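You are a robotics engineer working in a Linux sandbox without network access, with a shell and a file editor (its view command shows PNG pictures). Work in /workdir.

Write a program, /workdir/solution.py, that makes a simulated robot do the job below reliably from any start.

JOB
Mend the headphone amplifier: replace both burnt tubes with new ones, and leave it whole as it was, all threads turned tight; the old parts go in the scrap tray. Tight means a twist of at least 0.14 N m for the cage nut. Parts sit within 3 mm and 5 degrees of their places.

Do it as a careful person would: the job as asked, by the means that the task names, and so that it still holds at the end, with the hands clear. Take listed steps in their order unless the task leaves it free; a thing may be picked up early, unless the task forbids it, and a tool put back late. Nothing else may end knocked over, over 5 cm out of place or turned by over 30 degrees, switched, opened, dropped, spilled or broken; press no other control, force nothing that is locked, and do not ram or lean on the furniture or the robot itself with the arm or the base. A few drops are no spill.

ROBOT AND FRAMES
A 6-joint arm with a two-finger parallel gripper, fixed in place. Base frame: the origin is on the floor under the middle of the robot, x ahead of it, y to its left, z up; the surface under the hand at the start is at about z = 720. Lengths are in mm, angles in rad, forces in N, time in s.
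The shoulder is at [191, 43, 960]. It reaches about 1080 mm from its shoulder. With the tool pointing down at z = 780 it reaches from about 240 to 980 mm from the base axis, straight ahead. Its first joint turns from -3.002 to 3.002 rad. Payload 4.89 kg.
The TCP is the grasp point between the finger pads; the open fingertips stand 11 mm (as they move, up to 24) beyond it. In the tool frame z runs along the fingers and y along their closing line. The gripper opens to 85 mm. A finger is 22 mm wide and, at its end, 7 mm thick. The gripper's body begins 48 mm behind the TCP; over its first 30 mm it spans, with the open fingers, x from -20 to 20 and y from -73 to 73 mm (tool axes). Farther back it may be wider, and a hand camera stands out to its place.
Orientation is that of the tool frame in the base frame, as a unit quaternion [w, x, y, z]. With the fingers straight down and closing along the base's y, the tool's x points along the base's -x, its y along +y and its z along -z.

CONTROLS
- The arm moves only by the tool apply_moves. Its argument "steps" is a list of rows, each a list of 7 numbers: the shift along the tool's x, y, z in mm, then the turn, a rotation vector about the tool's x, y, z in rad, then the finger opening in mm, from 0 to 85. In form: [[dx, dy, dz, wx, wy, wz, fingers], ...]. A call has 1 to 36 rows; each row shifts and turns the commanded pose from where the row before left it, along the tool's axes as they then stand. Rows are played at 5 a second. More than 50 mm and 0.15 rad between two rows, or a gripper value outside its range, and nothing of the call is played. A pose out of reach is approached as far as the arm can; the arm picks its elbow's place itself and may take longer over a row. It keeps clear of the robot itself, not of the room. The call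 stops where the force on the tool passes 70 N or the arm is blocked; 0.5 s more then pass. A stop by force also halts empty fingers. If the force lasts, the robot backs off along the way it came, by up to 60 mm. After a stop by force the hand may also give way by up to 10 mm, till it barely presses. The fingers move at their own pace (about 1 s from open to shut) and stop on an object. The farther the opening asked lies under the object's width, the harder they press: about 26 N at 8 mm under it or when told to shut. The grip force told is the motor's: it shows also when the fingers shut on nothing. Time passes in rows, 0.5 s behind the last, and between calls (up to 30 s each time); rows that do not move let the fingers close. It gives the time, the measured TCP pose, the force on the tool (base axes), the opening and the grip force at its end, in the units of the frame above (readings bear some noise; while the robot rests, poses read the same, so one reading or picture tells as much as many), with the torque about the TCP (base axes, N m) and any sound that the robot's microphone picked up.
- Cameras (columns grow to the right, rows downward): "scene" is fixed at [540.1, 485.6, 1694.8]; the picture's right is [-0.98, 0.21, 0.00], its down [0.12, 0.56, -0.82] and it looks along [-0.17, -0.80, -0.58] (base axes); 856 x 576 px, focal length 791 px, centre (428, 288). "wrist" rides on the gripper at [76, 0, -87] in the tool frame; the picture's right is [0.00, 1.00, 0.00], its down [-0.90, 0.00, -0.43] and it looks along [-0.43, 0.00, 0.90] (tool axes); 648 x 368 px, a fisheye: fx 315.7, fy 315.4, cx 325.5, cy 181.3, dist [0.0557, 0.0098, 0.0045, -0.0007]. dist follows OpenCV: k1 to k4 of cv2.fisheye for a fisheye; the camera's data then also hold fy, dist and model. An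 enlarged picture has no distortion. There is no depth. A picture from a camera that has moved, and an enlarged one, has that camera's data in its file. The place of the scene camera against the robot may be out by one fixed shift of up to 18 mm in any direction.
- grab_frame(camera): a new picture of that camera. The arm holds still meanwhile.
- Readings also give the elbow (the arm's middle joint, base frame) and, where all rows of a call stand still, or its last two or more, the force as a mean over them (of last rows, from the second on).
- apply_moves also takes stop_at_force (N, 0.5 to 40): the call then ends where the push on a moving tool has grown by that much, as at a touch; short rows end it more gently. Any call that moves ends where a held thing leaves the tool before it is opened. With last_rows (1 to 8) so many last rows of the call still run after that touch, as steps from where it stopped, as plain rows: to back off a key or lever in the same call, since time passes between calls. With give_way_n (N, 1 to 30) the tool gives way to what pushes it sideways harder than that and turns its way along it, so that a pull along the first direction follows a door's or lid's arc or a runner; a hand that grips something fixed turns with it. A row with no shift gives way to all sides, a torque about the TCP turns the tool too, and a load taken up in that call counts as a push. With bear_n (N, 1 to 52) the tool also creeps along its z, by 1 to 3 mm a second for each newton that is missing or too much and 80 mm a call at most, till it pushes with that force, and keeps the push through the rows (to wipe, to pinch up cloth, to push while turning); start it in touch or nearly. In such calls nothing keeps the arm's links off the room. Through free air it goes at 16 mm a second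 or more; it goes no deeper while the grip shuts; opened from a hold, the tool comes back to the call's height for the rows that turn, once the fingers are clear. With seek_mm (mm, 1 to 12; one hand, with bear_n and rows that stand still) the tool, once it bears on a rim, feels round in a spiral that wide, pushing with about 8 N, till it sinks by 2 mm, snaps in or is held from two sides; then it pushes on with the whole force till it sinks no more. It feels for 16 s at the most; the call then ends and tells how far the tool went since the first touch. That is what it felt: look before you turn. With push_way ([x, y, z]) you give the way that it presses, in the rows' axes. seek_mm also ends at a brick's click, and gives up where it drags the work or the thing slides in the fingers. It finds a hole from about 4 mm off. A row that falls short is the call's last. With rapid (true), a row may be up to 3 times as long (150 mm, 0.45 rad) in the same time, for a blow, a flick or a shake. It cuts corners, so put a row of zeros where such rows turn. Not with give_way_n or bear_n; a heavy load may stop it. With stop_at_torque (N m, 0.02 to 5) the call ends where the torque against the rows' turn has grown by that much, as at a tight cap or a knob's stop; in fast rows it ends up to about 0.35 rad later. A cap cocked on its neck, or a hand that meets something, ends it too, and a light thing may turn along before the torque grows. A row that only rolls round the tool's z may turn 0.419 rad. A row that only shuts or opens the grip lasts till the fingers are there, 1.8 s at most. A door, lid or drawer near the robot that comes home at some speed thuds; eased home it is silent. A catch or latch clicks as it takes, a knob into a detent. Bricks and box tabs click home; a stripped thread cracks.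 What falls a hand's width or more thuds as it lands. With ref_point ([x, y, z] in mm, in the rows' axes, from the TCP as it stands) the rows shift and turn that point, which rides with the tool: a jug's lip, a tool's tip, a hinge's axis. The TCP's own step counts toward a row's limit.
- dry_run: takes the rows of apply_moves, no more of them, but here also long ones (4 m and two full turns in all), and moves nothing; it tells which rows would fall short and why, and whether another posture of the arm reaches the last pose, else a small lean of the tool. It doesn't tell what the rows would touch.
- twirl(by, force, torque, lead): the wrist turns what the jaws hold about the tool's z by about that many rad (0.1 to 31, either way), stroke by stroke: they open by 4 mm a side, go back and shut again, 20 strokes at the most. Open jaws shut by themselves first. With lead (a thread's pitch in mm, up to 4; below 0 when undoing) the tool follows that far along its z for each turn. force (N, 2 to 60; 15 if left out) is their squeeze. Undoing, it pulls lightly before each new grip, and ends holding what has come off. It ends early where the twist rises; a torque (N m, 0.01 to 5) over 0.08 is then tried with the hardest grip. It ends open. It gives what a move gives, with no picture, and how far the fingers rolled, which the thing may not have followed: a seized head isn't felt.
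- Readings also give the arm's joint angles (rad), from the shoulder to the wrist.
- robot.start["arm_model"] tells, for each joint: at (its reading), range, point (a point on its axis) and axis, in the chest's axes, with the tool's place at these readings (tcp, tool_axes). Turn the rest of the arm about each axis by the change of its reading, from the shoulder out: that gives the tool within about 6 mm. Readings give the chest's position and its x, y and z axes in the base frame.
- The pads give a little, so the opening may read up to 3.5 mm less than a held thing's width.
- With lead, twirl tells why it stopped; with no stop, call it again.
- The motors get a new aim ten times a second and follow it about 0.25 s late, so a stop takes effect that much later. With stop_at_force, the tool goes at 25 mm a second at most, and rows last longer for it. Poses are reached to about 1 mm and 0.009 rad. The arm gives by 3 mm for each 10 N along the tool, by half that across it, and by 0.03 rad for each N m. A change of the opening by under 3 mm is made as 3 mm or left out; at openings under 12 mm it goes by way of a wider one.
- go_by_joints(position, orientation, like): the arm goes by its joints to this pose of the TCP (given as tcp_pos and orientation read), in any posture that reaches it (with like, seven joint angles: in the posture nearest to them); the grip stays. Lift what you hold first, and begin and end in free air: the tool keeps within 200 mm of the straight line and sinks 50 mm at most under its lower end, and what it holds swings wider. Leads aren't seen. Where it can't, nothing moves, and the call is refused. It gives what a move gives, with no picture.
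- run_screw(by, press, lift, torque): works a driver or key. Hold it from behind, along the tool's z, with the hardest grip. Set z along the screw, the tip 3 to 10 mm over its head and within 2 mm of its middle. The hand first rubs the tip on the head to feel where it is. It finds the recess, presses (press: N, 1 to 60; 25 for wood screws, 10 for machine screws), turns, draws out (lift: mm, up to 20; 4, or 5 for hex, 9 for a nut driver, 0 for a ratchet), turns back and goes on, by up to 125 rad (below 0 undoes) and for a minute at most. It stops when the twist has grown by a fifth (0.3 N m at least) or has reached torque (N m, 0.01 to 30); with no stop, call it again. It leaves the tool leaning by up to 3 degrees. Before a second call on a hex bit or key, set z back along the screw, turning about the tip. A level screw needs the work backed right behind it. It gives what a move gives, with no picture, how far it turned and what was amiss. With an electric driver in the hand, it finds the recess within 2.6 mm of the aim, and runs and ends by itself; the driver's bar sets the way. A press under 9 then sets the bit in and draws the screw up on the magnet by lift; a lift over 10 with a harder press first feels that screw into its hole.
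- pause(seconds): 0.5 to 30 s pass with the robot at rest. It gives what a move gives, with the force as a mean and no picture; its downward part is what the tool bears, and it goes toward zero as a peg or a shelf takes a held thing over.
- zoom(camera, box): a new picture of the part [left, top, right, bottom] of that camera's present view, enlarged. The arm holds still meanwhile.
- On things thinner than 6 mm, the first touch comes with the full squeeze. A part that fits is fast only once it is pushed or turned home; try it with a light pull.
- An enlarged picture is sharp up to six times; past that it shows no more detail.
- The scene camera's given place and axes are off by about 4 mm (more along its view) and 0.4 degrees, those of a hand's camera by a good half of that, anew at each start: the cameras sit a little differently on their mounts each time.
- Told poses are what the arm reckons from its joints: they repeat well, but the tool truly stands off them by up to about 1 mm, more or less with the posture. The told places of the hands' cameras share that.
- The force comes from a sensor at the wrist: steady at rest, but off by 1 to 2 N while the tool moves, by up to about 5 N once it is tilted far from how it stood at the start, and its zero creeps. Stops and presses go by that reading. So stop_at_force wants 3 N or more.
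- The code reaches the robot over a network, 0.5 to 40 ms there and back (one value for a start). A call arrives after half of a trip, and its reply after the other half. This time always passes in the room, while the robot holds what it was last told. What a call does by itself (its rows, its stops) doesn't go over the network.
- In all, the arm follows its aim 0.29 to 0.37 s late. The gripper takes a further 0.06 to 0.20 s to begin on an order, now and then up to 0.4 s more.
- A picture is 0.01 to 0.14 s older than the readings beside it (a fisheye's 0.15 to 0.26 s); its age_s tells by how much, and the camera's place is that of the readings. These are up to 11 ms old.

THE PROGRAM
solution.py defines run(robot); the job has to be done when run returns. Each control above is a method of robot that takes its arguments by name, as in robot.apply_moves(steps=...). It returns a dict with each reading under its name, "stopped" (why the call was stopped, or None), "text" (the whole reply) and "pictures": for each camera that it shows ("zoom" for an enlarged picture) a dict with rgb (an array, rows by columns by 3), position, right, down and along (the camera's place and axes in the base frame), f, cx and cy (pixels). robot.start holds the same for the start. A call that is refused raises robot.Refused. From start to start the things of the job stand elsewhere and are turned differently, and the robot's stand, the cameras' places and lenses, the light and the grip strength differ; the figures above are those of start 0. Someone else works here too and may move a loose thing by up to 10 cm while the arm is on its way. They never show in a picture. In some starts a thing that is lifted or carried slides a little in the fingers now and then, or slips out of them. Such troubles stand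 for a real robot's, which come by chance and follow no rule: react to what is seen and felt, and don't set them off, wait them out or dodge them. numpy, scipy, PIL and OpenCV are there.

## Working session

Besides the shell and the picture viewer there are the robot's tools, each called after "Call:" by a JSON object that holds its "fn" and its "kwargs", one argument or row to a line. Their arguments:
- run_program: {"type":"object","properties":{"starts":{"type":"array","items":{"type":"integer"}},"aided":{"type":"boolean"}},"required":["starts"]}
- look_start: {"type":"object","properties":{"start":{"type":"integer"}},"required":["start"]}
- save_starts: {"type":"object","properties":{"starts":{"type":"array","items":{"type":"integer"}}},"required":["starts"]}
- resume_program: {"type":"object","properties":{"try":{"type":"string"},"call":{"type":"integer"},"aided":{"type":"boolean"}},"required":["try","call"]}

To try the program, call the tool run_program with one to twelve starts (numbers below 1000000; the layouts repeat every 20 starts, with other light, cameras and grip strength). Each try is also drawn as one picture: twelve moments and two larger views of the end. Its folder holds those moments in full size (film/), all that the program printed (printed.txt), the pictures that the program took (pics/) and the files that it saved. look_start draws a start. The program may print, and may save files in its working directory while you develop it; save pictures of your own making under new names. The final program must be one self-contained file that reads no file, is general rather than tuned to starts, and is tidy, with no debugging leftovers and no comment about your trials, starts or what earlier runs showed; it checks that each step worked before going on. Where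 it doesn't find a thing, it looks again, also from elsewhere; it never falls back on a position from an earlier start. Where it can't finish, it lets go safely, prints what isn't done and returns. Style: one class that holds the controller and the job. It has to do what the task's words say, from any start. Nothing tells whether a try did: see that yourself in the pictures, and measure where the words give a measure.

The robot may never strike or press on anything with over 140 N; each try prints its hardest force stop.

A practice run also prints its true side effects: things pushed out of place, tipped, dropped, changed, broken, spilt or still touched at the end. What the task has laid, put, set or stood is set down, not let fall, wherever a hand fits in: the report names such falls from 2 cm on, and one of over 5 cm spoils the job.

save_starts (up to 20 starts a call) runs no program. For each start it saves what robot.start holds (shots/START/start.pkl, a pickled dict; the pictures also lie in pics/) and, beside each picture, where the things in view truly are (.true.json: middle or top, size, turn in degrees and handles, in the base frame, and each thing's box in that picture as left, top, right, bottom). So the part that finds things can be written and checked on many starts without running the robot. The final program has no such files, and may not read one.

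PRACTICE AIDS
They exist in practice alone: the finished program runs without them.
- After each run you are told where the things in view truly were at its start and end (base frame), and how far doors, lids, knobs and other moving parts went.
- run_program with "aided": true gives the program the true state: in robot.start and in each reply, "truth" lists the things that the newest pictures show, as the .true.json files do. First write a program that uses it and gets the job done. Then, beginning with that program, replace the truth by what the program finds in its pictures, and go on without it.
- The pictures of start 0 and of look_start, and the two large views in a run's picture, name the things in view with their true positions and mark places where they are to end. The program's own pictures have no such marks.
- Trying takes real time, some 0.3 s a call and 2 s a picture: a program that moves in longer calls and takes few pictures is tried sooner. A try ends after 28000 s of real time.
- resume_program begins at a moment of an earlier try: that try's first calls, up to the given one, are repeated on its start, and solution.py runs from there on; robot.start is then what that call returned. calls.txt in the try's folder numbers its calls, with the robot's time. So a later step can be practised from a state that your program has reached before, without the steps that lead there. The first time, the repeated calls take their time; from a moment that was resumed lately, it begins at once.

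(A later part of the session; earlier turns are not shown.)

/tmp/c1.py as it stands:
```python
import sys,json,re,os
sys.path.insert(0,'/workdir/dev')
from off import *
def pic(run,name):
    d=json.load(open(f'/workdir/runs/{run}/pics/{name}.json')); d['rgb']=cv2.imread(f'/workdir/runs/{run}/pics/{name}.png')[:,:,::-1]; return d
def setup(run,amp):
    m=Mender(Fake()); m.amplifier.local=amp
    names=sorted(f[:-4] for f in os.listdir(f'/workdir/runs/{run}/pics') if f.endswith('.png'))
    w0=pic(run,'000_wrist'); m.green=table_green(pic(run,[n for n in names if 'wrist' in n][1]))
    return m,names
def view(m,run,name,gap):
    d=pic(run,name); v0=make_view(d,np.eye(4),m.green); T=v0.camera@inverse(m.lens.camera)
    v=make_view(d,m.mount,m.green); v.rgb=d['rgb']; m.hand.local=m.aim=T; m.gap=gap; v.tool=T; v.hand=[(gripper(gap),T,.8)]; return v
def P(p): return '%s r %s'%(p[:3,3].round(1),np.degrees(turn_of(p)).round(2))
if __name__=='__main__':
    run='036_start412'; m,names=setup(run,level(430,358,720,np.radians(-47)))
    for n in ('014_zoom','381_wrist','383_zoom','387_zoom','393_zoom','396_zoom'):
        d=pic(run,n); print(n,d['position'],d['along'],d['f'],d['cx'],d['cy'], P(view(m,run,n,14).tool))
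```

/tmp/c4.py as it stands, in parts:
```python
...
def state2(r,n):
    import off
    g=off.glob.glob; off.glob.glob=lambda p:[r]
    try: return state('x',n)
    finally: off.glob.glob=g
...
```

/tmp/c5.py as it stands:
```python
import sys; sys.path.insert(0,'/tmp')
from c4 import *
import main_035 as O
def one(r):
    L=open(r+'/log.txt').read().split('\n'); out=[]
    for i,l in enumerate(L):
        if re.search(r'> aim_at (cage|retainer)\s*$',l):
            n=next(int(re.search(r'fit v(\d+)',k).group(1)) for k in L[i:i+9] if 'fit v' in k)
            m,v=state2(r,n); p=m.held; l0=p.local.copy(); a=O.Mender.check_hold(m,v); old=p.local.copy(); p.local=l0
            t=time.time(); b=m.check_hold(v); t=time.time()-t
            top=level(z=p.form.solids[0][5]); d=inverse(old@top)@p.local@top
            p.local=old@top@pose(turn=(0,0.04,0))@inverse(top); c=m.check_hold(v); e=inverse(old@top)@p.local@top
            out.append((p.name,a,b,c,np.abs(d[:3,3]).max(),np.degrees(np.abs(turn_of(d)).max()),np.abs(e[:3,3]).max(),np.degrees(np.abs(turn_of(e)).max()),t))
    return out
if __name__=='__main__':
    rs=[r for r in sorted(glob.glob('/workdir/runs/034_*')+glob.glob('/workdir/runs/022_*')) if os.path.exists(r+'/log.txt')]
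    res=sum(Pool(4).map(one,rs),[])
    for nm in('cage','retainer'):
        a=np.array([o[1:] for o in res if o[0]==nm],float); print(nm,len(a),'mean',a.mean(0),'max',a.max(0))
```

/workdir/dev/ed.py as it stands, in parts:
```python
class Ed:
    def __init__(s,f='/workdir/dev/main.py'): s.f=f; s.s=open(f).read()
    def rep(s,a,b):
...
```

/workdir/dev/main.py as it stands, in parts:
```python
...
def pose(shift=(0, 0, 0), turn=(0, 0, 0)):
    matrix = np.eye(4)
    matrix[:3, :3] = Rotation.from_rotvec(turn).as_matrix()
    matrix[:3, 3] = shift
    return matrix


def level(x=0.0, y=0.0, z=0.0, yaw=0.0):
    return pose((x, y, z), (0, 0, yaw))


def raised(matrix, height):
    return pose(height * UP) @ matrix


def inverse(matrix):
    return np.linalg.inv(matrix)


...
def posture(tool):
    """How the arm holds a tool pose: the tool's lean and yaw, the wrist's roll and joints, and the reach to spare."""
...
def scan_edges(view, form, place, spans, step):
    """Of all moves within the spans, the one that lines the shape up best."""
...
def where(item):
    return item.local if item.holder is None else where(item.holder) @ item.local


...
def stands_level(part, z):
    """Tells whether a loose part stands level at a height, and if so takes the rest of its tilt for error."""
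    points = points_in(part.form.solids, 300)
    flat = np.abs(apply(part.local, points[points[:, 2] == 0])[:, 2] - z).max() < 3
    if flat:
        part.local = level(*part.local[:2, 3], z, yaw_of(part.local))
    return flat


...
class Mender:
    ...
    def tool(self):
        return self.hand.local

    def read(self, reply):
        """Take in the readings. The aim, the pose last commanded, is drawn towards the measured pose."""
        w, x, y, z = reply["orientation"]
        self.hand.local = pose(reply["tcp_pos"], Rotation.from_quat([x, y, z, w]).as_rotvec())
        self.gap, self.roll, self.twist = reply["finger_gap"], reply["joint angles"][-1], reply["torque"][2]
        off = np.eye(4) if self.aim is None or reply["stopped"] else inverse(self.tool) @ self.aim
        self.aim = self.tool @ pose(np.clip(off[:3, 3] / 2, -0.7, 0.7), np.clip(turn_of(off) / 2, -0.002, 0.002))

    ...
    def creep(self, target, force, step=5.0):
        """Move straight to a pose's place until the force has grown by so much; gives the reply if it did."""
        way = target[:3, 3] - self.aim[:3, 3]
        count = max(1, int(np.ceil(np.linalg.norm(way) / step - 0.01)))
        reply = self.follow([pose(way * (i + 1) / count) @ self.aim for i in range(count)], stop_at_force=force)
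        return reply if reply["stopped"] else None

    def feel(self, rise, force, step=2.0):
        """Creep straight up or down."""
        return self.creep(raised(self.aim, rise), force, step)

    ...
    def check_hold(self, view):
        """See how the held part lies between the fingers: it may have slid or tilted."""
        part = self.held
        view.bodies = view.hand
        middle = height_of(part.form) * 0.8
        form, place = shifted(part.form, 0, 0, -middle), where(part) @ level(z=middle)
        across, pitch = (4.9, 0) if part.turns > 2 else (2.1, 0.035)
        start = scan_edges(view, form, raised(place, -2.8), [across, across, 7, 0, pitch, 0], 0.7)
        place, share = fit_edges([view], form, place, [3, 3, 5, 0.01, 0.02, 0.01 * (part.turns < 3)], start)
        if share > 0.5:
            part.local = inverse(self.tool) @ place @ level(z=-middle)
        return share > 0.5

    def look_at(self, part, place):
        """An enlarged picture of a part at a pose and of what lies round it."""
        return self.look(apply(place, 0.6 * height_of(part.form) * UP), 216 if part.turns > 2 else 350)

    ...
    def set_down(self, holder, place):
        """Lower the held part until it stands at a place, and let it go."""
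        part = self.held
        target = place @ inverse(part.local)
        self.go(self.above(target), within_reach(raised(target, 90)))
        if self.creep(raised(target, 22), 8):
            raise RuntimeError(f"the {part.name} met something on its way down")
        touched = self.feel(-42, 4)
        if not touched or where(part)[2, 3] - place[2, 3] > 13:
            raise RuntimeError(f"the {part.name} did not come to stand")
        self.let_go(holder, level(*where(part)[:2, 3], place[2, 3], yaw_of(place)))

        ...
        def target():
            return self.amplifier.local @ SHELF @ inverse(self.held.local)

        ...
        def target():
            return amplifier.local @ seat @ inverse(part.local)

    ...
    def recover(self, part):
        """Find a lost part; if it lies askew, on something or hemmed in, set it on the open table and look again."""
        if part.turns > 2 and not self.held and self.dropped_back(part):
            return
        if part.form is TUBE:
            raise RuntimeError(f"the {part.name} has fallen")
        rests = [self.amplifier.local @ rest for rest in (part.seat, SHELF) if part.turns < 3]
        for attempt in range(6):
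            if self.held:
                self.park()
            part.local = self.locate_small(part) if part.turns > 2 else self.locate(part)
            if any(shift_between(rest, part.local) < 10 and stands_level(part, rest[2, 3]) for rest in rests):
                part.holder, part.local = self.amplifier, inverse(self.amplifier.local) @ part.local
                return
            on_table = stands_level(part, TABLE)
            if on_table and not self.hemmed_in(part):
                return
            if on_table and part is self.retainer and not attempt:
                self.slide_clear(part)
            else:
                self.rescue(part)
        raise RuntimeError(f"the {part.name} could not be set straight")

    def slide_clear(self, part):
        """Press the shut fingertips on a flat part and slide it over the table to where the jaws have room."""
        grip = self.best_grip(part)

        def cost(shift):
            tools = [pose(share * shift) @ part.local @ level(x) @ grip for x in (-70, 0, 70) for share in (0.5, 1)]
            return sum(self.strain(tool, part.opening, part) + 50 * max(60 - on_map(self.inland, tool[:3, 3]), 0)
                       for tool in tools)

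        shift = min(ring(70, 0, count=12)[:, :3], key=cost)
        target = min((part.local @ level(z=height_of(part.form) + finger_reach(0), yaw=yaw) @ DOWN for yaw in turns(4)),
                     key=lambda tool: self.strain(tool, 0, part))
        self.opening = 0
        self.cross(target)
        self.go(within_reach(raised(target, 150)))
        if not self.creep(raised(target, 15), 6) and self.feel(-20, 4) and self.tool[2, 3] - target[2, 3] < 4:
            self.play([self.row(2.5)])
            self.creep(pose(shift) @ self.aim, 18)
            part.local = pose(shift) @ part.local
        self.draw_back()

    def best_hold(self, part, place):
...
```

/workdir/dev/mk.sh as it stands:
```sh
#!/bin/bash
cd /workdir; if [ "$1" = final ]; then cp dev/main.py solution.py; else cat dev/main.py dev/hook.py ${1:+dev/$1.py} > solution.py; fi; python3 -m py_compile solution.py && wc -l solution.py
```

View /workdir/runs/039_start429/film.png

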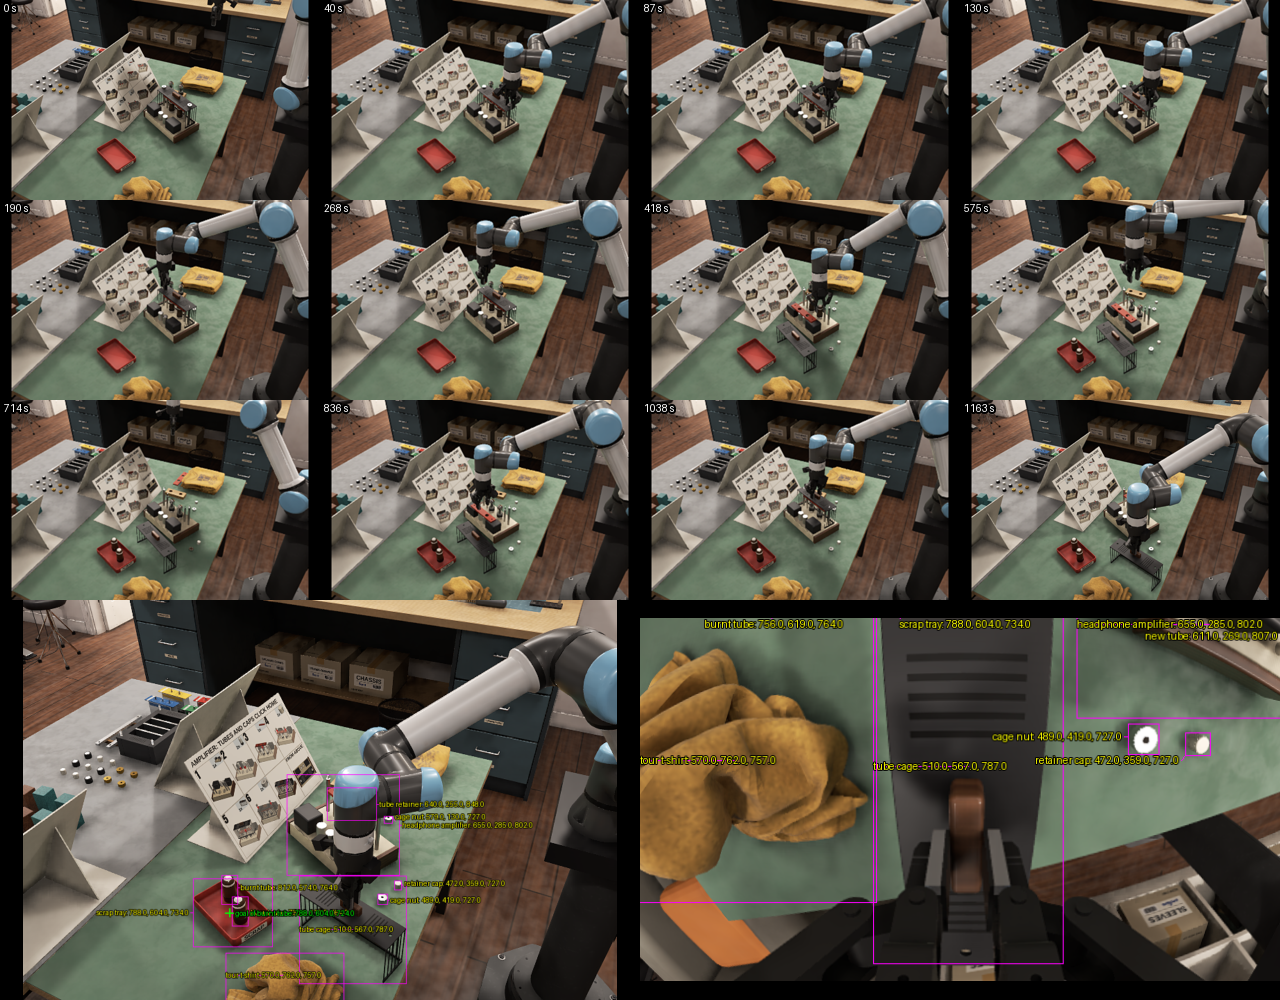

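```bash
cd /workdir && L=runs/039_start429/log.txt; sed -n 69,78p $L | cut -c1-150
python3 - <<'E'
s=open('dev/main.py').read()
def rep(a,b):
    global s
    assert s.count(a)==1,a
    s=s.replace(a,b)
rep("""        start = scan_edges(view, form, raised(place, -2.8), [across, across, 7, 0, pitch, 0], 0.7)
""","""        sunk = 8.4 if part is self.cage else 2.8
        start = scan_edges(view, form, raised(place, -sunk), [across, across, sunk + 4.2, 0, pitch, 0], 0.7)
""")
rep("""        touched = self.feel(-42, 4)
""","""        touched = self.feel(-42, 4)
        if touched and where(part)[2, 3] - place[2, 3] > 13:
            self.check_hold(self.look_at(part, where(part)))
""")
open('dev/main.py','w').write(s)
E
cat > /tmp/c6.py <<'E'
import sys; sys.path.insert(0,'/tmp')
from c4 import *
r='/workdir/runs/039_start429'; ims=[]
for f in sorted(glob.glob(r+'/v02[12]*.pkl')):
    n=int(f[-8:-4]); m,v=state2(r,n)
    if m.held:
        p=m.held; l0=p.local.copy(); t=time.time(); ok=m.check_hold(v)
        print(n,ok,P(inverse(l0)@p.local),'%.1fs'%(time.time()-t),'foot',where(p)[2,3].round(1),[t['foot_top_z'] for t in tr(v,'tube cage')])
E
OMP_NUM_THREADS=1 python3 /tmp/c6.py; OMP_NUM_THREADS=1 timeout 120 python3 /tmp/c5.py
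```

```text
  51  752.7  > slide_clear retainer
  52  759.8   . 7  [769.2, -142.0, 1042.6] F [0.0, 0.1, 0.0] Tz -0.01 g 0.0 j7 -1.897  
  53  761.9   . 7  [769.4, -141.5, 902.7] F [0.0, 0.1, 0.2] Tz 0.01 g 0.0 j7 -1.897  
  54  768.1   . 28 {'stop_at_force': 6} [769.9, -141.4, 768.3] F [-0.2, 0.1, 0.3] Tz 0.02 g 0.0 j7 -1.897  
  55  770.7   . 10 {'stop_at_force': 4} [769.8, -141.4, 751.7] F [-0.3, 0.2, 0.4] Tz 0.02 g 0.0 j7 -1.897 in row 10: the force on the tool changed by 
  56  771.5   . 1  [769.9, -141.4, 751.6] F [-1.0, 0.5, 4.2] Tz 0.02 g 0.0 j7 -1.895  
  57  774.9   . 14 {'stop_at_force': 18} [839.5, -141.7, 751.5] F [-1.3, -0.3, 5.0] Tz 0.0 g 0.0 j7 -1.861  
  57  774.9   > draw_back
  58  776.5    . 1  [839.5, -141.7, 751.4] F [-0.2, -0.2, 0.0] Tz 0.0 g 32.0 j7 -1.861  
  59  782.4    . 26 {'stop_at_force': 30} [839.7, -141.0, 878.6] F [0.0, -0.1, -0.1] Tz 0.01 g 32.0 j7 -1.861  
219 True [  0.1  -1.7 -16.5] r [-0.18  0.4  -0.19] 1.7s foot 886.3 [[885.0, 1021.0]]
225 True [  0.3  -1.6 -16.4] r [-0.18  0.36  0.01] 1.7s foot 886.6 [[885.0, 1021.0]]
cage 46 mean [1.   1.   1.   0.   0.   0.02 0.05 2.17] max [1.   1.   1.   0.01 0.   0.06 0.22 3.03]
retainer 23 mean [1.   1.   1.   0.   0.   0.02 0.06 1.09] max [1.   1.   1.   0.   0.01 0.04 0.12 1.63]
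```

```bash
cd /workdir && python3 - <<'E'
s=open('dev/main.py').read()
def rep(a,b):
    global s
    assert s.count(a)==1,a
    s=s.replace(a,b)
rep("""        if not self.creep(raised(target, 15), 6) and self.feel(-20, 4) and self.tool[2, 3] - target[2, 3] < 4:
""","""        self.creep(raised(target, 15), 6)
        for force in (4, 10):
            if self.tool[2, 3] - target[2, 3] > 3:
                self.creep(raised(target, -5), force, step=2)
        if abs(self.tool[2, 3] - target[2, 3]) < 3:
""")
rep("and if so takes the rest of its tilt for error.","and if so notes it as exactly level.")
rep('''"""Find a lost part; if it lies askew, on something or hemmed in, set it on the open table and look again."""''',
    '''"""Find a lost part; unless it has fallen back straight or lies free, move it to open table and look again."""''')
open('dev/main.py','w').write(s)
E
cat > /tmp/c7.py <<'E'
import sys; sys.path.insert(0,'/tmp')
from c4 import *
m,v=state2('/workdir/runs/039_start429',23)
class Mock:
    Refused=KeyError
    def __init__(s,T): s.T=T.copy(); s.soft=True
    def apply_moves(s,steps,**k):
        stop=None
        for r in steps:
            s.T=s.T@pose(r[:3],r[3:6])
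            if 'stop_at_force' in k and r[2]>.5 and s.T[2,3]<(761 if k['stop_at_force']<8 else 752.5): stop='touch'; break
        x,y,z,w=Rotation.from_matrix(s.T[:3,:3]).as_quat(); print(len(steps),k,s.T[:3,3].round(1),stop)
        return dict(orientation=[w,x,y,z],tcp_pos=s.T[:3,3],finger_gap=steps[-1][6],torque=[0,0,0],stopped=stop,**{'joint angles':[posture(s.T).roll]})
m.robot=Mock(m.tool); m.retainer.local=level(769.5,-141.4,720,np.radians(-93.4)); m.slide_clear(m.retainer); print(P(m.retainer.local))
E
python3 /tmp/c7.py && dev/mk.sh final && cp dev/main.py dev/main_040.py && cmp solution.py dev/main_040.py && echo "long lines: $(awk 'length>120' solution.py | wc -l), debug: $(grep -c -i -E 'truth|_log|pickle' solution.py)"; python3 -m pyflakes solution.py 2>&1 | head -3; diff dev/main_038.py solution.py
```

```text
7 {} [ 769.5 -141.4 1042.5] None
7 {} [ 769.5 -141.4  902.5] None
27 {'stop_at_force': 6} [ 769.5 -141.4  767.5] None
10 {'stop_at_force': 4} [ 769.5 -141.4  759.5] touch
6 {'stop_at_force': 10} [ 769.5 -141.4  751.5] touch
1 {} [ 769.5 -141.4  749. ] None
14 {'stop_at_force': 18} [ 839.5 -141.4  749. ] None
1 {} [ 839.5 -141.4  749. ] None
26 {'stop_at_force': 30} [ 839.5 -141.4  879. ] None
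[ 839.5 -141.4  720. ] r [ -0.   -0.  -93.4]
1631 solution.py
long lines: 0, debug: 0
python3.13: No module named pyflakes
699a700,708
> def stands_level(part, z):
>     """Tells whether a loose part stands level at a height, and if so notes it as exactly level."""
>     points = points_in(part.form.solids, 300)
>     flat = np.abs(apply(part.local, points[points[:, 2] == 0])[:, 2] - z).max() < 3
>     if flat:
>         part.local = level(*part.local[:2, 3], z, yaw_of(part.local))
>     return flat
> 
> 
1027c1036,1037
<         start = scan_edges(view, form, raised(place, -2.8), [across, across, 7, 0, pitch, 0], 0.7)
---
>         sunk = 8.4 if part is self.cage else 2.8
>         start = scan_edges(view, form, raised(place, -sunk), [across, across, sunk + 4.2, 0, pitch, 0], 0.7)
1285a1296,1297
>         if touched and where(part)[2, 3] - place[2, 3] > 13:
>             self.check_hold(self.look_at(part, where(part)))
1404c1416
<         """Find a lost part; if it lies askew, on something or hemmed in, set it on the open table and look again."""
---
>         """Find a lost part; unless it has fallen back straight or lies free, move it to open table and look again."""
1409,1410c1421,1422
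<         points = points_in(part.form.solids, 300)
<         for _ in range(6):
---
>         rests = [self.amplifier.local @ rest for rest in (part.seat, SHELF) if part.turns < 3]
>         for attempt in range(6):
1414,1418c1426,1435
<             if np.abs(apply(part.local, points[points[:, 2] == 0])[:, 2] - TABLE).max() < 3:
<                 part.local = level(*part.local[:2, 3], TABLE, yaw_of(part.local))
<                 if not self.hemmed_in(part):
<                     return
<             self.rescue(part)
---
>             if any(shift_between(rest, part.local) < 10 and stands_level(part, rest[2, 3]) for rest in rests):
>                 part.holder, part.local = self.amplifier, inverse(self.amplifier.local) @ part.local
>                 return
>             on_table = stands_level(part, TABLE)
>             if on_table and not self.hemmed_in(part):
>                 return
>             if on_table and part is self.retainer and not attempt:
>                 self.slide_clear(part)
>             else:
>                 self.rescue(part)
1419a1437,1461
> 
>     def slide_clear(self, part):
>         """Press the shut fingertips on a flat part and slide it over the table to where the jaws have room."""
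>         grip = self.best_grip(part)
> 
>         def cost(shift):
>             tools = [pose(share * shift) @ part.local @ level(x) @ grip for x in (-70, 0, 70) for share in (0.5, 1)]
>             return sum(self.strain(tool, part.opening, part) + 50 * max(60 - on_map(self.inland, tool[:3, 3]), 0)
>                        for tool in tools)
> 
>         shift = min(ring(70, 0, count=12)[:, :3], key=cost)
>         target = min((part.local @ level(z=height_of(part.form) + finger_reach(0), yaw=yaw) @ DOWN for yaw in turns(4)),
>                      key=lambda tool: self.strain(tool, 0, part))
>         self.opening = 0
>         self.cross(target)
>         self.go(within_reach(raised(target, 150)))
>         self.creep(raised(target, 15), 6)
>         for force in (4, 10):
>             if self.tool[2, 3] - target[2, 3] > 3:
>                 self.creep(raised(target, -5), force, step=2)
>         if abs(self.tool[2, 3] - target[2, 3]) < 3:
>             self.play([self.row(2.5)])
>             self.creep(pose(shift) @ self.aim, 18)
>             part.local = pose(shift) @ part.local
>         self.draw_back()
```

Call:
{"fn": "run_program", "kwargs": {
  "starts": [436,437,438,439,440,441,442,443,444,445,446,449]
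}}

```text
start 436: the program ran to its end; ended at 872 s after 488 calls; force stops 0; side effects: none; picture: runs/040_start436/film.png
truly, at the start (base frame, mm): headphone amplifier middle [776.0, -4.0, 802.0], turned -127.0 degrees; tube retainer middle [749.0, 16.0, 848.0], turned -127.0 degrees; tube cage middle [749.0, 16.0, 833.0], turned -127.0 degrees; new tube middle [823.0, -265.0, 770.0], turned -87.0 degrees; new tube middle [889.0, -261.0, 770.0], turned -87.0 degrees; cage nut middle [809.0, 95.0, 885.0], turned -127.0 degrees; cage nut middle [689.0, -62.0, 885.0], turned -127.0 degrees; burnt tube middle [769.0, 42.0, 807.0], turned -127.0 degrees; burnt tube middle [730.0, -9.0, 807.0], turned -127.0 degrees; scrap tray top [875.0, 325.0, 724.0], turned -116.0 degrees
truly, at the end (base frame, mm): headphone amplifier middle [776.0, -4.0, 802.0], turned -127.0 degrees; tube retainer middle [750.0, 16.0, 848.0], turned -127.0 degrees; tube cage middle [749.0, 16.0, 833.0], turned -127.0 degrees; new tube middle [769.0, 42.0, 807.0], turned -37.0 degrees; new tube middle [730.0, -9.0, 807.0], turned -52.0 degrees; cage nut middle [809.0, 95.0, 885.0], turned -169.0 degrees; cage nut middle [689.0, -63.0, 885.0], turned 170.0 degrees; burnt tube middle [843.0, 337.0, 764.0], turned -115.0 degrees; burnt tube middle [898.0, 291.0, 764.0], turned -79.0 degrees; scrap tray top [875.0, 325.0, 724.0], turned -116.0 degrees; tube stand middle [856.0, -264.0, 730.0], turned -86.0 degrees; amplifier leaflet middle [1064.0, -4.0, 853.0], turned -92.0 degrees
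Done. The cage nuts took 0.29 and 0.33 N m.

start 437: the program ran to its end; ended at 867 s after 466 calls; force stops 0; side effects: none; picture: runs/040_start437/film.png
truly, at the start (base frame, mm): headphone amplifier middle [393.0, 542.0, 802.0], turned -36.0 degrees; tube retainer middle [373.0, 514.0, 848.0], turned -36.0 degrees; tube cage middle [373.0, 514.0, 833.0], turned -36.0 degrees; new tube middle [751.0, 385.0, 770.0], turned -35.0 degrees; new tube middle [789.0, 439.0, 770.0], turned -35.0 degrees; cage nut middle [293.0, 573.0, 885.0], turned -36.0 degrees; cage nut middle [452.0, 455.0, 885.0], turned -36.0 degrees; burnt tube middle [347.0, 533.0, 807.0], turned -36.0 degrees; burnt tube middle [399.0, 495.0, 807.0], turned -36.0 degrees; scrap tray top [460.0, 851.0, 724.0], turned -43.0 degrees
truly, at the end (base frame, mm): headphone amplifier middle [393.0, 541.0, 802.0], turned -36.0 degrees; tube retainer middle [373.0, 513.0, 848.0], turned -36.0 degrees; tube cage middle [373.0, 514.0, 833.0], turned -36.0 degrees; new tube middle [347.0, 533.0, 807.0], turned -81.0 degrees; new tube middle [398.0, 495.0, 807.0], turned -97.0 degrees; cage nut middle [293.0, 572.0, 885.0], turned -105.0 degrees; cage nut middle [452.0, 455.0, 885.0], turned -166.0 degrees; burnt tube middle [434.0, 822.0, 764.0], turned -75.0 degrees; burnt tube middle [480.0, 873.0, 764.0], turned 17.0 degrees; scrap tray top [460.0, 851.0, 724.0], turned -43.0 degrees
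Done. The cage nuts took 0.30 and 0.25 N m.

start 438: the program ran to its end; ended at 857 s after 474 calls; force stops 0; side effects: none; picture: runs/040_start438/film.png
truly, at the start (base frame, mm): headphone amplifier middle [542.0, -376.0, 802.0], turned 164.0 degrees; tube retainer middle [551.0, -343.0, 848.0], turned 164.0 degrees; tube cage middle [551.0, -343.0, 833.0], turned 164.0 degrees; new tube middle [386.0, -623.0, 770.0], turned -139.0 degrees; new tube middle [429.0, -673.0, 770.0], turned -139.0 degrees; cage nut middle [646.0, -370.0, 885.0], turned 164.0 degrees; cage nut middle [456.0, -316.0, 885.0], turned 164.0 degrees; burnt tube middle [582.0, -352.0, 807.0], turned 164.0 degrees; burnt tube middle [520.0, -334.0, 807.0], turned 164.0 degrees; scrap tray top [769.0, -205.0, 724.0], turned -119.0 degrees; tour t-shirt middle [801.0, -5.0, 757.0], its own corners (two of the hem, then the upper outer ends) [[734.0, -58.0, 722.0], [786.0, 19.0, 722.0], [884.0, -65.0, 721.0], [707.0, 7.0, 721.0]], the middle of its top edge [911.0, 8.0, 727.0], 17% lying open; scrap tray middle [769.0, -205.0, 734.0], turned -119.0 degrees
truly, at the end (base frame, mm): headphone amplifier middle [542.0, -376.0, 802.0], turned 164.0 degrees; tube cage middle [551.0, -343.0, 833.0], turned 164.0 degrees; new tube middle [520.0, -335.0, 807.0], turned 179.0 degrees; new tube middle [582.0, -352.0, 807.0], turned -106.0 degrees; cage nut middle [646.0, -370.0, 885.0], turned 107.0 degrees; cage nut middle [456.0, -316.0, 885.0], turned 94.0 degrees; burnt tube middle [799.0, -223.0, 764.0], turned -179.0 degrees; burnt tube middle [738.0, -189.0, 764.0], turned -179.0 degrees; scrap tray top [769.0, -205.0, 724.0], turned -119.0 degrees
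Done. The cage nuts took 0.27 and 0.24 N m.

start 439: the program ran to its end; ended at 893 s after 488 calls; force stops 0; side effects: none; picture: runs/040_start439/film.png
truly, at the start (base frame, mm): headphone amplifier middle [679.0, 49.0, 802.0], turned -74.0 degrees; tube cage middle [646.0, 39.0, 833.0], turned -74.0 degrees; new tube middle [740.0, -256.0, 770.0], turned -92.0 degrees; new tube middle [806.0, -258.0, 770.0], turned -92.0 degrees; cage nut middle [620.0, 135.0, 885.0], turned -74.0 degrees; cage nut middle [673.0, -56.0, 885.0], turned -74.0 degrees; burnt tube middle [638.0, 70.0, 807.0], turned -74.0 degrees; burnt tube middle [655.0, 9.0, 807.0], turned -74.0 degrees; scrap tray top [768.0, 290.0, 724.0], turned -86.0 degrees
truly, at the end (base frame, mm): headphone amplifier middle [679.0, 48.0, 802.0], turned -74.0 degrees; tube cage middle [646.0, 38.0, 833.0], turned -74.0 degrees; new tube middle [637.0, 70.0, 807.0], turned 16.0 degrees; new tube middle [655.0, 8.0, 807.0], turned 1.0 degrees; cage nut middle [619.0, 135.0, 885.0], turned 137.0 degrees; cage nut middle [673.0, -56.0, 885.0], turned -141.0 degrees; burnt tube middle [734.0, 287.0, 764.0], turned -56.0 degrees; burnt tube middle [805.0, 292.0, 764.0], turned -146.0 degrees; scrap tray top [768.0, 290.0, 724.0], turned -86.0 degrees; tube stand middle [773.0, -258.0, 730.0], turned -92.0 degrees; amplifier leaflet middle [994.0, -1.0, 853.0], turned -92.0 degrees
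Trying again: the retainer slipped out of the fingers.
Done. The cage nuts took 0.23 and 0.24 N m.

start 440: the program ran to its end; ended at 869 s after 457 calls; force stops 0; side effects: none; picture: runs/040_start440/film.png
truly, at the start (base frame, mm): headphone amplifier middle [278.0, -534.0, 802.0], turned -152.0 degrees; tube retainer middle [262.0, -504.0, 848.0], turned -152.0 degrees; tube cage middle [262.0, -504.0, 833.0], turned -152.0 degrees; new tube middle [166.0, -887.0, 770.0], turned -133.0 degrees; new tube middle [214.0, -932.0, 770.0], turned -133.0 degrees; cage nut middle [350.0, -457.0, 885.0], turned -152.0 degrees; cage nut middle [175.0, -550.0, 885.0], turned -152.0 degrees; burnt tube middle [291.0, -489.0, 807.0], turned -152.0 degrees; burnt tube middle [234.0, -519.0, 807.0], turned -152.0 degrees; scrap tray top [647.0, -540.0, 724.0], turned -126.0 degrees
truly, at the end (base frame, mm): headphone amplifier middle [278.0, -533.0, 802.0], turned -152.0 degrees; tube retainer middle [262.0, -504.0, 848.0], turned -152.0 degrees; tube cage middle [263.0, -504.0, 833.0], turned -152.0 degrees; new tube middle [234.0, -518.0, 807.0], turned -77.0 degrees; new tube middle [290.0, -488.0, 807.0], turned -100.0 degrees; cage nut middle [350.0, -457.0, 885.0], turned 168.0 degrees; cage nut middle [175.0, -550.0, 885.0], turned 154.0 degrees; burnt tube middle [619.0, -520.0, 764.0], turned -126.0 degrees; burnt tube middle [675.0, -560.0, 764.0], turned -61.0 degrees; scrap tray top [647.0, -540.0, 724.0], turned -126.0 degrees
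Done. The cage nuts took 0.28 and 0.25 N m.

start 441: the program ran to its end; ended at 912 s after 471 calls; force stops 0; side effects: none; picture: runs/040_start441/film.png
truly, at the start (base frame, mm): headphone amplifier middle [393.0, 425.0, 802.0], turned -37.0 degrees; tube cage middle [373.0, 398.0, 833.0], turned -37.0 degrees; new tube middle [622.0, 384.0, 770.0], turned -41.0 degrees; new tube middle [665.0, 434.0, 770.0], turned -41.0 degrees; cage nut middle [294.0, 458.0, 885.0], turned -37.0 degrees; cage nut middle [452.0, 338.0, 885.0], turned -37.0 degrees; burnt tube middle [347.0, 418.0, 807.0], turned -37.0 degrees; burnt tube middle [398.0, 379.0, 807.0], turned -37.0 degrees; scrap tray top [294.0, 865.0, 724.0], turned -20.0 degrees
truly, at the end (base frame, mm): headphone amplifier middle [393.0, 425.0, 802.0], turned -37.0 degrees; tube cage middle [374.0, 398.0, 833.0], turned -37.0 degrees; new tube middle [398.0, 379.0, 807.0], turned -68.0 degrees; new tube middle [347.0, 417.0, 807.0], turned 23.0 degrees; cage nut middle [294.0, 458.0, 885.0], turned 12.0 degrees; cage nut middle [452.0, 338.0, 885.0], turned 128.0 degrees; burnt tube middle [284.0, 832.0, 764.0], turned -80.0 degrees; burnt tube middle [288.0, 900.0, 764.0], turned 48.0 degrees; scrap tray top [294.0, 865.0, 724.0], turned -20.0 degrees; tube stand middle [644.0, 408.0, 730.0], turned -41.0 degrees; folded tour t-shirt middle [687.0, 205.0, 772.0], turned -45.0 degrees; folded tour t-shirt middle [683.0, 203.0, 751.0], turned -44.0 degrees; folded tour t-shirt middle [688.0, 199.0, 730.0], turned -46.0 degrees
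Done. The cage nuts took 0.28 and 0.35 N m.

start 442: the program ran to its end; ended at 842 s after 461 calls; force stops 0; side effects: none; picture: runs/040_start442/film.png
truly, at the start (base frame, mm): headphone amplifier middle [655.0, 544.0, 802.0], turned -73.0 degrees; tube retainer middle [622.0, 534.0, 848.0], turned -73.0 degrees; tube cage middle [622.0, 534.0, 833.0], turned -73.0 degrees; new tube middle [836.0, 388.0, 770.0], turned -44.0 degrees; new tube middle [882.0, 436.0, 770.0], turned -44.0 degrees; cage nut middle [594.0, 629.0, 885.0], turned -73.0 degrees; cage nut middle [651.0, 440.0, 885.0], turned -73.0 degrees; burnt tube middle [613.0, 565.0, 807.0], turned -73.0 degrees; burnt tube middle [632.0, 504.0, 807.0], turned -73.0 degrees; scrap tray top [455.0, 840.0, 724.0], turned -44.0 degrees
truly, at the end (base frame, mm): headphone amplifier middle [655.0, 544.0, 802.0], turned -73.0 degrees; tube cage middle [623.0, 533.0, 833.0], turned -73.0 degrees; new tube middle [631.0, 504.0, 807.0], turned -103.0 degrees; new tube middle [613.0, 565.0, 807.0], turned -5.0 degrees; cage nut middle [593.0, 629.0, 885.0], turned 138.0 degrees; cage nut middle [651.0, 439.0, 885.0], turned -151.0 degrees; burnt tube middle [431.0, 814.0, 764.0], turned -44.0 degrees; burnt tube middle [477.0, 864.0, 764.0], turned 46.0 degrees; scrap tray top [455.0, 840.0, 724.0], turned -44.0 degrees; tube stand middle [859.0, 412.0, 730.0], turned -44.0 degrees; amplifier leaflet middle [850.0, 724.0, 853.0], turned -49.0 degrees; folded tour t-shirt middle [899.0, 205.0, 772.0], turned -45.0 degrees
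Done. The cage nuts took 0.27 and 0.45 N m.

start 443: the program ran to its end; ended at 905 s after 480 calls; force stops 0; side effects: none; picture: runs/040_start443/film.png
truly, at the start (base frame, mm): headphone amplifier middle [315.0, -528.0, 802.0], turned -129.0 degrees; tube cage middle [289.0, -507.0, 833.0], turned -129.0 degrees; new tube middle [102.0, -548.0, 770.0], turned 162.0 degrees; new tube middle [81.0, -611.0, 770.0], turned 162.0 degrees; cage nut middle [351.0, -430.0, 885.0], turned -129.0 degrees; cage nut middle [227.0, -584.0, 885.0], turned -129.0 degrees; burnt tube middle [309.0, -482.0, 807.0], turned -129.0 degrees; burnt tube middle [269.0, -532.0, 807.0], turned -129.0 degrees; scrap tray top [597.0, -574.0, 724.0], turned -159.0 degrees; tube stand middle [91.0, -579.0, 730.0], turned 162.0 degrees; folded tour t-shirt middle [-91.0, -481.0, 772.0], turned -180.0 degrees
truly, at the end (base frame, mm): headphone amplifier middle [315.0, -528.0, 802.0], turned -129.0 degrees; tube cage middle [289.0, -507.0, 833.0], turned -129.0 degrees; new tube middle [269.0, -531.0, 807.0], turned -174.0 degrees; new tube middle [309.0, -482.0, 807.0], turned 111.0 degrees; cage nut middle [351.0, -430.0, 885.0], turned 42.0 degrees; cage nut middle [227.0, -584.0, 885.0], turned 29.0 degrees; burnt tube middle [585.0, -542.0, 764.0], turned -99.0 degrees; burnt tube middle [610.0, -606.0, 764.0], turned -99.0 degrees; scrap tray top [597.0, -574.0, 724.0], turned -159.0 degrees; amplifier leaflet middle [295.0, -804.0, 853.0], turned -179.0 degrees; tube stand middle [91.0, -579.0, 730.0], turned 162.0 degrees; folded tour t-shirt middle [-91.0, -481.0, 772.0], turned -180.0 degrees; folded tour t-shirt middle [-90.0, -477.0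, 751.0], turned -179.0 degrees
Done. The cage nuts took 0.22 and 0.21 N m.

start 444: the program ran to its end; ended at 974 s after 526 calls; force stops 0; side effects: none; picture: runs/040_start444/film.png
truly, at the start (base frame, mm): headphone amplifier middle [334.0, 454.0, 802.0], turned -49.0 degrees; tube cage middle [309.0, 431.0, 833.0], turned -49.0 degrees; new tube middle [732.0, 290.0, 770.0], turned -29.0 degrees; new tube middle [764.0, 348.0, 770.0], turned -29.0 degrees; cage nut middle [243.0, 506.0, 885.0], turned -49.0 degrees; cage nut middle [374.0, 357.0, 885.0], turned -49.0 degrees; burnt tube middle [287.0, 455.0, 807.0], turned -49.0 degrees; burnt tube middle [330.0, 407.0, 807.0], turned -49.0 degrees; scrap tray top [346.0, 737.0, 724.0], turned -25.0 degrees; tour t-shirt middle [111.0, 695.0, 757.0], its own corners (two of the hem, then the upper outer ends) [[164.0, 628.0, 722.0], [87.0, 680.0, 722.0], [172.0, 778.0, 721.0], [100.0, 601.0, 721.0]], the middle of its top edge [98.0, 805.0, 727.0], 17% lying open
truly, at the end (base frame, mm): headphone amplifier middle [334.0, 454.0, 802.0], turned -49.0 degrees; tube cage middle [309.0, 431.0, 833.0], turned -48.0 degrees; cage nut middle [243.0, 505.0, 885.0], turned -152.0 degrees; cage nut middle [374.0, 357.0, 885.0], turned -178.0 degrees; burnt tube middle [363.0, 770.0, 764.0], turned -25.0 degrees; burnt tube middle [332.0, 706.0, 764.0], turned -85.0 degrees; scrap tray top [346.0, 737.0, 724.0], turned -25.0 degrees
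Trying again: the jaws did not shut on the cage nut.
Done. The cage nuts took 0.32 and 0.29 N m.

start 445: the program ran to its end; ended at 864 s after 460 calls; force stops 0; side effects: none; picture: runs/040_start445/film.png
truly, at the start (base frame, mm): headphone amplifier middle [500.0, -543.0, 802.0], turned -100.0 degrees; tube cage middle [467.0, -537.0, 833.0], turned -100.0 degrees; new tube middle [341.0, -781.0, 770.0], turned -131.0 degrees; new tube middle [390.0, -824.0, 770.0], turned -131.0 degrees; cage nut middle [485.0, -440.0, 885.0], turned -100.0 degrees; cage nut middle [449.0, -635.0, 885.0], turned -100.0 degrees; burnt tube middle [473.0, -506.0, 807.0], turned -100.0 degrees; scrap tray top [779.0, -380.0, 724.0], turned -137.0 degrees
truly, at the end (base frame, mm): headphone amplifier middle [500.0, -543.0, 802.0], turned -100.0 degrees; tube cage middle [467.0, -538.0, 833.0], turned -100.0 degrees; new tube middle [472.0, -506.0, 807.0], turned -175.0 degrees; new tube middle [461.0, -569.0, 807.0], turned -175.0 degrees; cage nut middle [484.0, -440.0, 885.0], turned 84.0 degrees; cage nut middle [449.0, -635.0, 885.0], turned 173.0 degrees; burnt tube middle [804.0, -408.0, 764.0], turned -77.0 degrees; burnt tube middle [755.0, -356.0, 764.0], turned -77.0 degrees; scrap tray top [779.0, -380.0, 724.0], turned -137.0 degrees; tube stand middle [366.0, -803.0, 730.0], turned -131.0 degrees; amplifier leaflet middle [701.0, -772.0, 853.0], turned -137.0 degrees
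Done. The cage nuts took 0.31 and 0.24 N m.

start 446: the program ran to its end; ended at 825 s after 474 calls; force stops 0; side effects: none; picture: runs/040_start446/film.png
truly, at the start (base frame, mm): headphone amplifier middle [613.0, 39.0, 802.0], turned -125.0 degrees; tube retainer middle [585.0, 59.0, 848.0], turned -125.0 degrees; tube cage middle [585.0, 59.0, 833.0], turned -125.0 degrees; new tube middle [761.0, -257.0, 770.0], turned -96.0 degrees; new tube middle [826.0, -264.0, 770.0], turned -96.0 degrees; cage nut middle [641.0, 140.0, 885.0], turned -125.0 degrees; cage nut middle [528.0, -23.0, 885.0], turned -125.0 degrees; burnt tube middle [603.0, 85.0, 807.0], turned -125.0 degrees; burnt tube middle [566.0, 32.0, 807.0], turned -125.0 degrees; scrap tray top [825.0, 329.0, 724.0], turned -66.0 degrees
truly, at the end (base frame, mm): headphone amplifier middle [613.0, 39.0, 802.0], turned -125.0 degrees; tube retainer middle [585.0, 58.0, 848.0], turned -125.0 degrees; tube cage middle [585.0, 58.0, 833.0], turned -125.0 degrees; new tube middle [567.0, 32.0, 807.0], turned -65.0 degrees; new tube middle [603.0, 85.0, 807.0], turned -49.0 degrees; cage nut middle [641.0, 140.0, 885.0], turned -75.0 degrees; cage nut middle [528.0, -23.0, 885.0], turned -93.0 degrees; burnt tube middle [858.0, 340.0, 764.0], turned -96.0 degrees; burnt tube middle [795.0, 313.0, 764.0], turned -126.0 degrees; scrap tray top [825.0, 329.0, 724.0], turned -66.0 degrees
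Done. The cage nuts took 0.25 and 0.29 N m.

start 449: the program ran to its end; ended at 875 s after 469 calls; force stops 0; side effects: none; picture: runs/040_start449/film.png
truly, at the start (base frame, mm): headphone amplifier middle [655.0, 285.0, 802.0], turned -27.0 degrees; tube cage middle [640.0, 255.0, 833.0], turned -27.0 degrees; new tube middle [697.0, 38.0, 770.0], turned -92.0 degrees; new tube middle [763.0, 35.0, 770.0], turned -92.0 degrees; cage nut middle [552.0, 300.0, 885.0], turned -27.0 degrees; cage nut middle [728.0, 210.0, 885.0], turned -27.0 degrees; burnt tube middle [612.0, 269.0, 807.0], turned -27.0 degrees; burnt tube middle [669.0, 240.0, 807.0], turned -27.0 degrees; scrap tray top [788.0, 604.0, 724.0], turned -112.0 degrees
truly, at the end (base frame, mm): headphone amplifier middle [655.0, 285.0, 802.0], turned -27.0 degrees; tube cage middle [641.0, 255.0, 833.0], turned -27.0 degrees; new tube middle [611.0, 269.0, 807.0], turned -87.0 degrees; new tube middle [668.0, 240.0, 807.0], turned -87.0 degrees; cage nut middle [552.0, 300.0, 885.0], turned -6.0 degrees; cage nut middle [728.0, 210.0, 885.0], turned 142.0 degrees; burnt tube middle [757.0, 618.0, 764.0], turned -53.0 degrees; burnt tube middle [814.0, 572.0, 764.0], turned -23.0 degrees; amplifier leaflet middle [933.0, 234.0, 853.0], turned -93.0 degrees; tube stand middle [730.0, 37.0, 730.0], turned -92.0 degrees
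Done. The cage nuts took 0.22 and 0.28 N m.
```

```bash
cd /workdir && cmp solution.py dev/main_040.py && echo "same as run 040" && ls -d runs/040_* && ls runs/040_start444 && echo ---444 && cat runs/040_start444/printed.txt && echo ---439 && cat runs/040_start439/printed.txt
```

```text
same as run 040
runs/040_start436
runs/040_start437
runs/040_start438
runs/040_start439
runs/040_start440
runs/040_start441
runs/040_start442
runs/040_start443
runs/040_start444
runs/040_start445
runs/040_start446
runs/040_start449
calls.txt
film
film.png
pics
printed.txt
solution.py
---444
Trying again: the jaws did not shut on the cage nut.
Done. The cage nuts took 0.32 and 0.29 N m.
---439
Trying again: the retainer slipped out of the fingers.
Done. The cage nuts took 0.23 and 0.24 N m.
```

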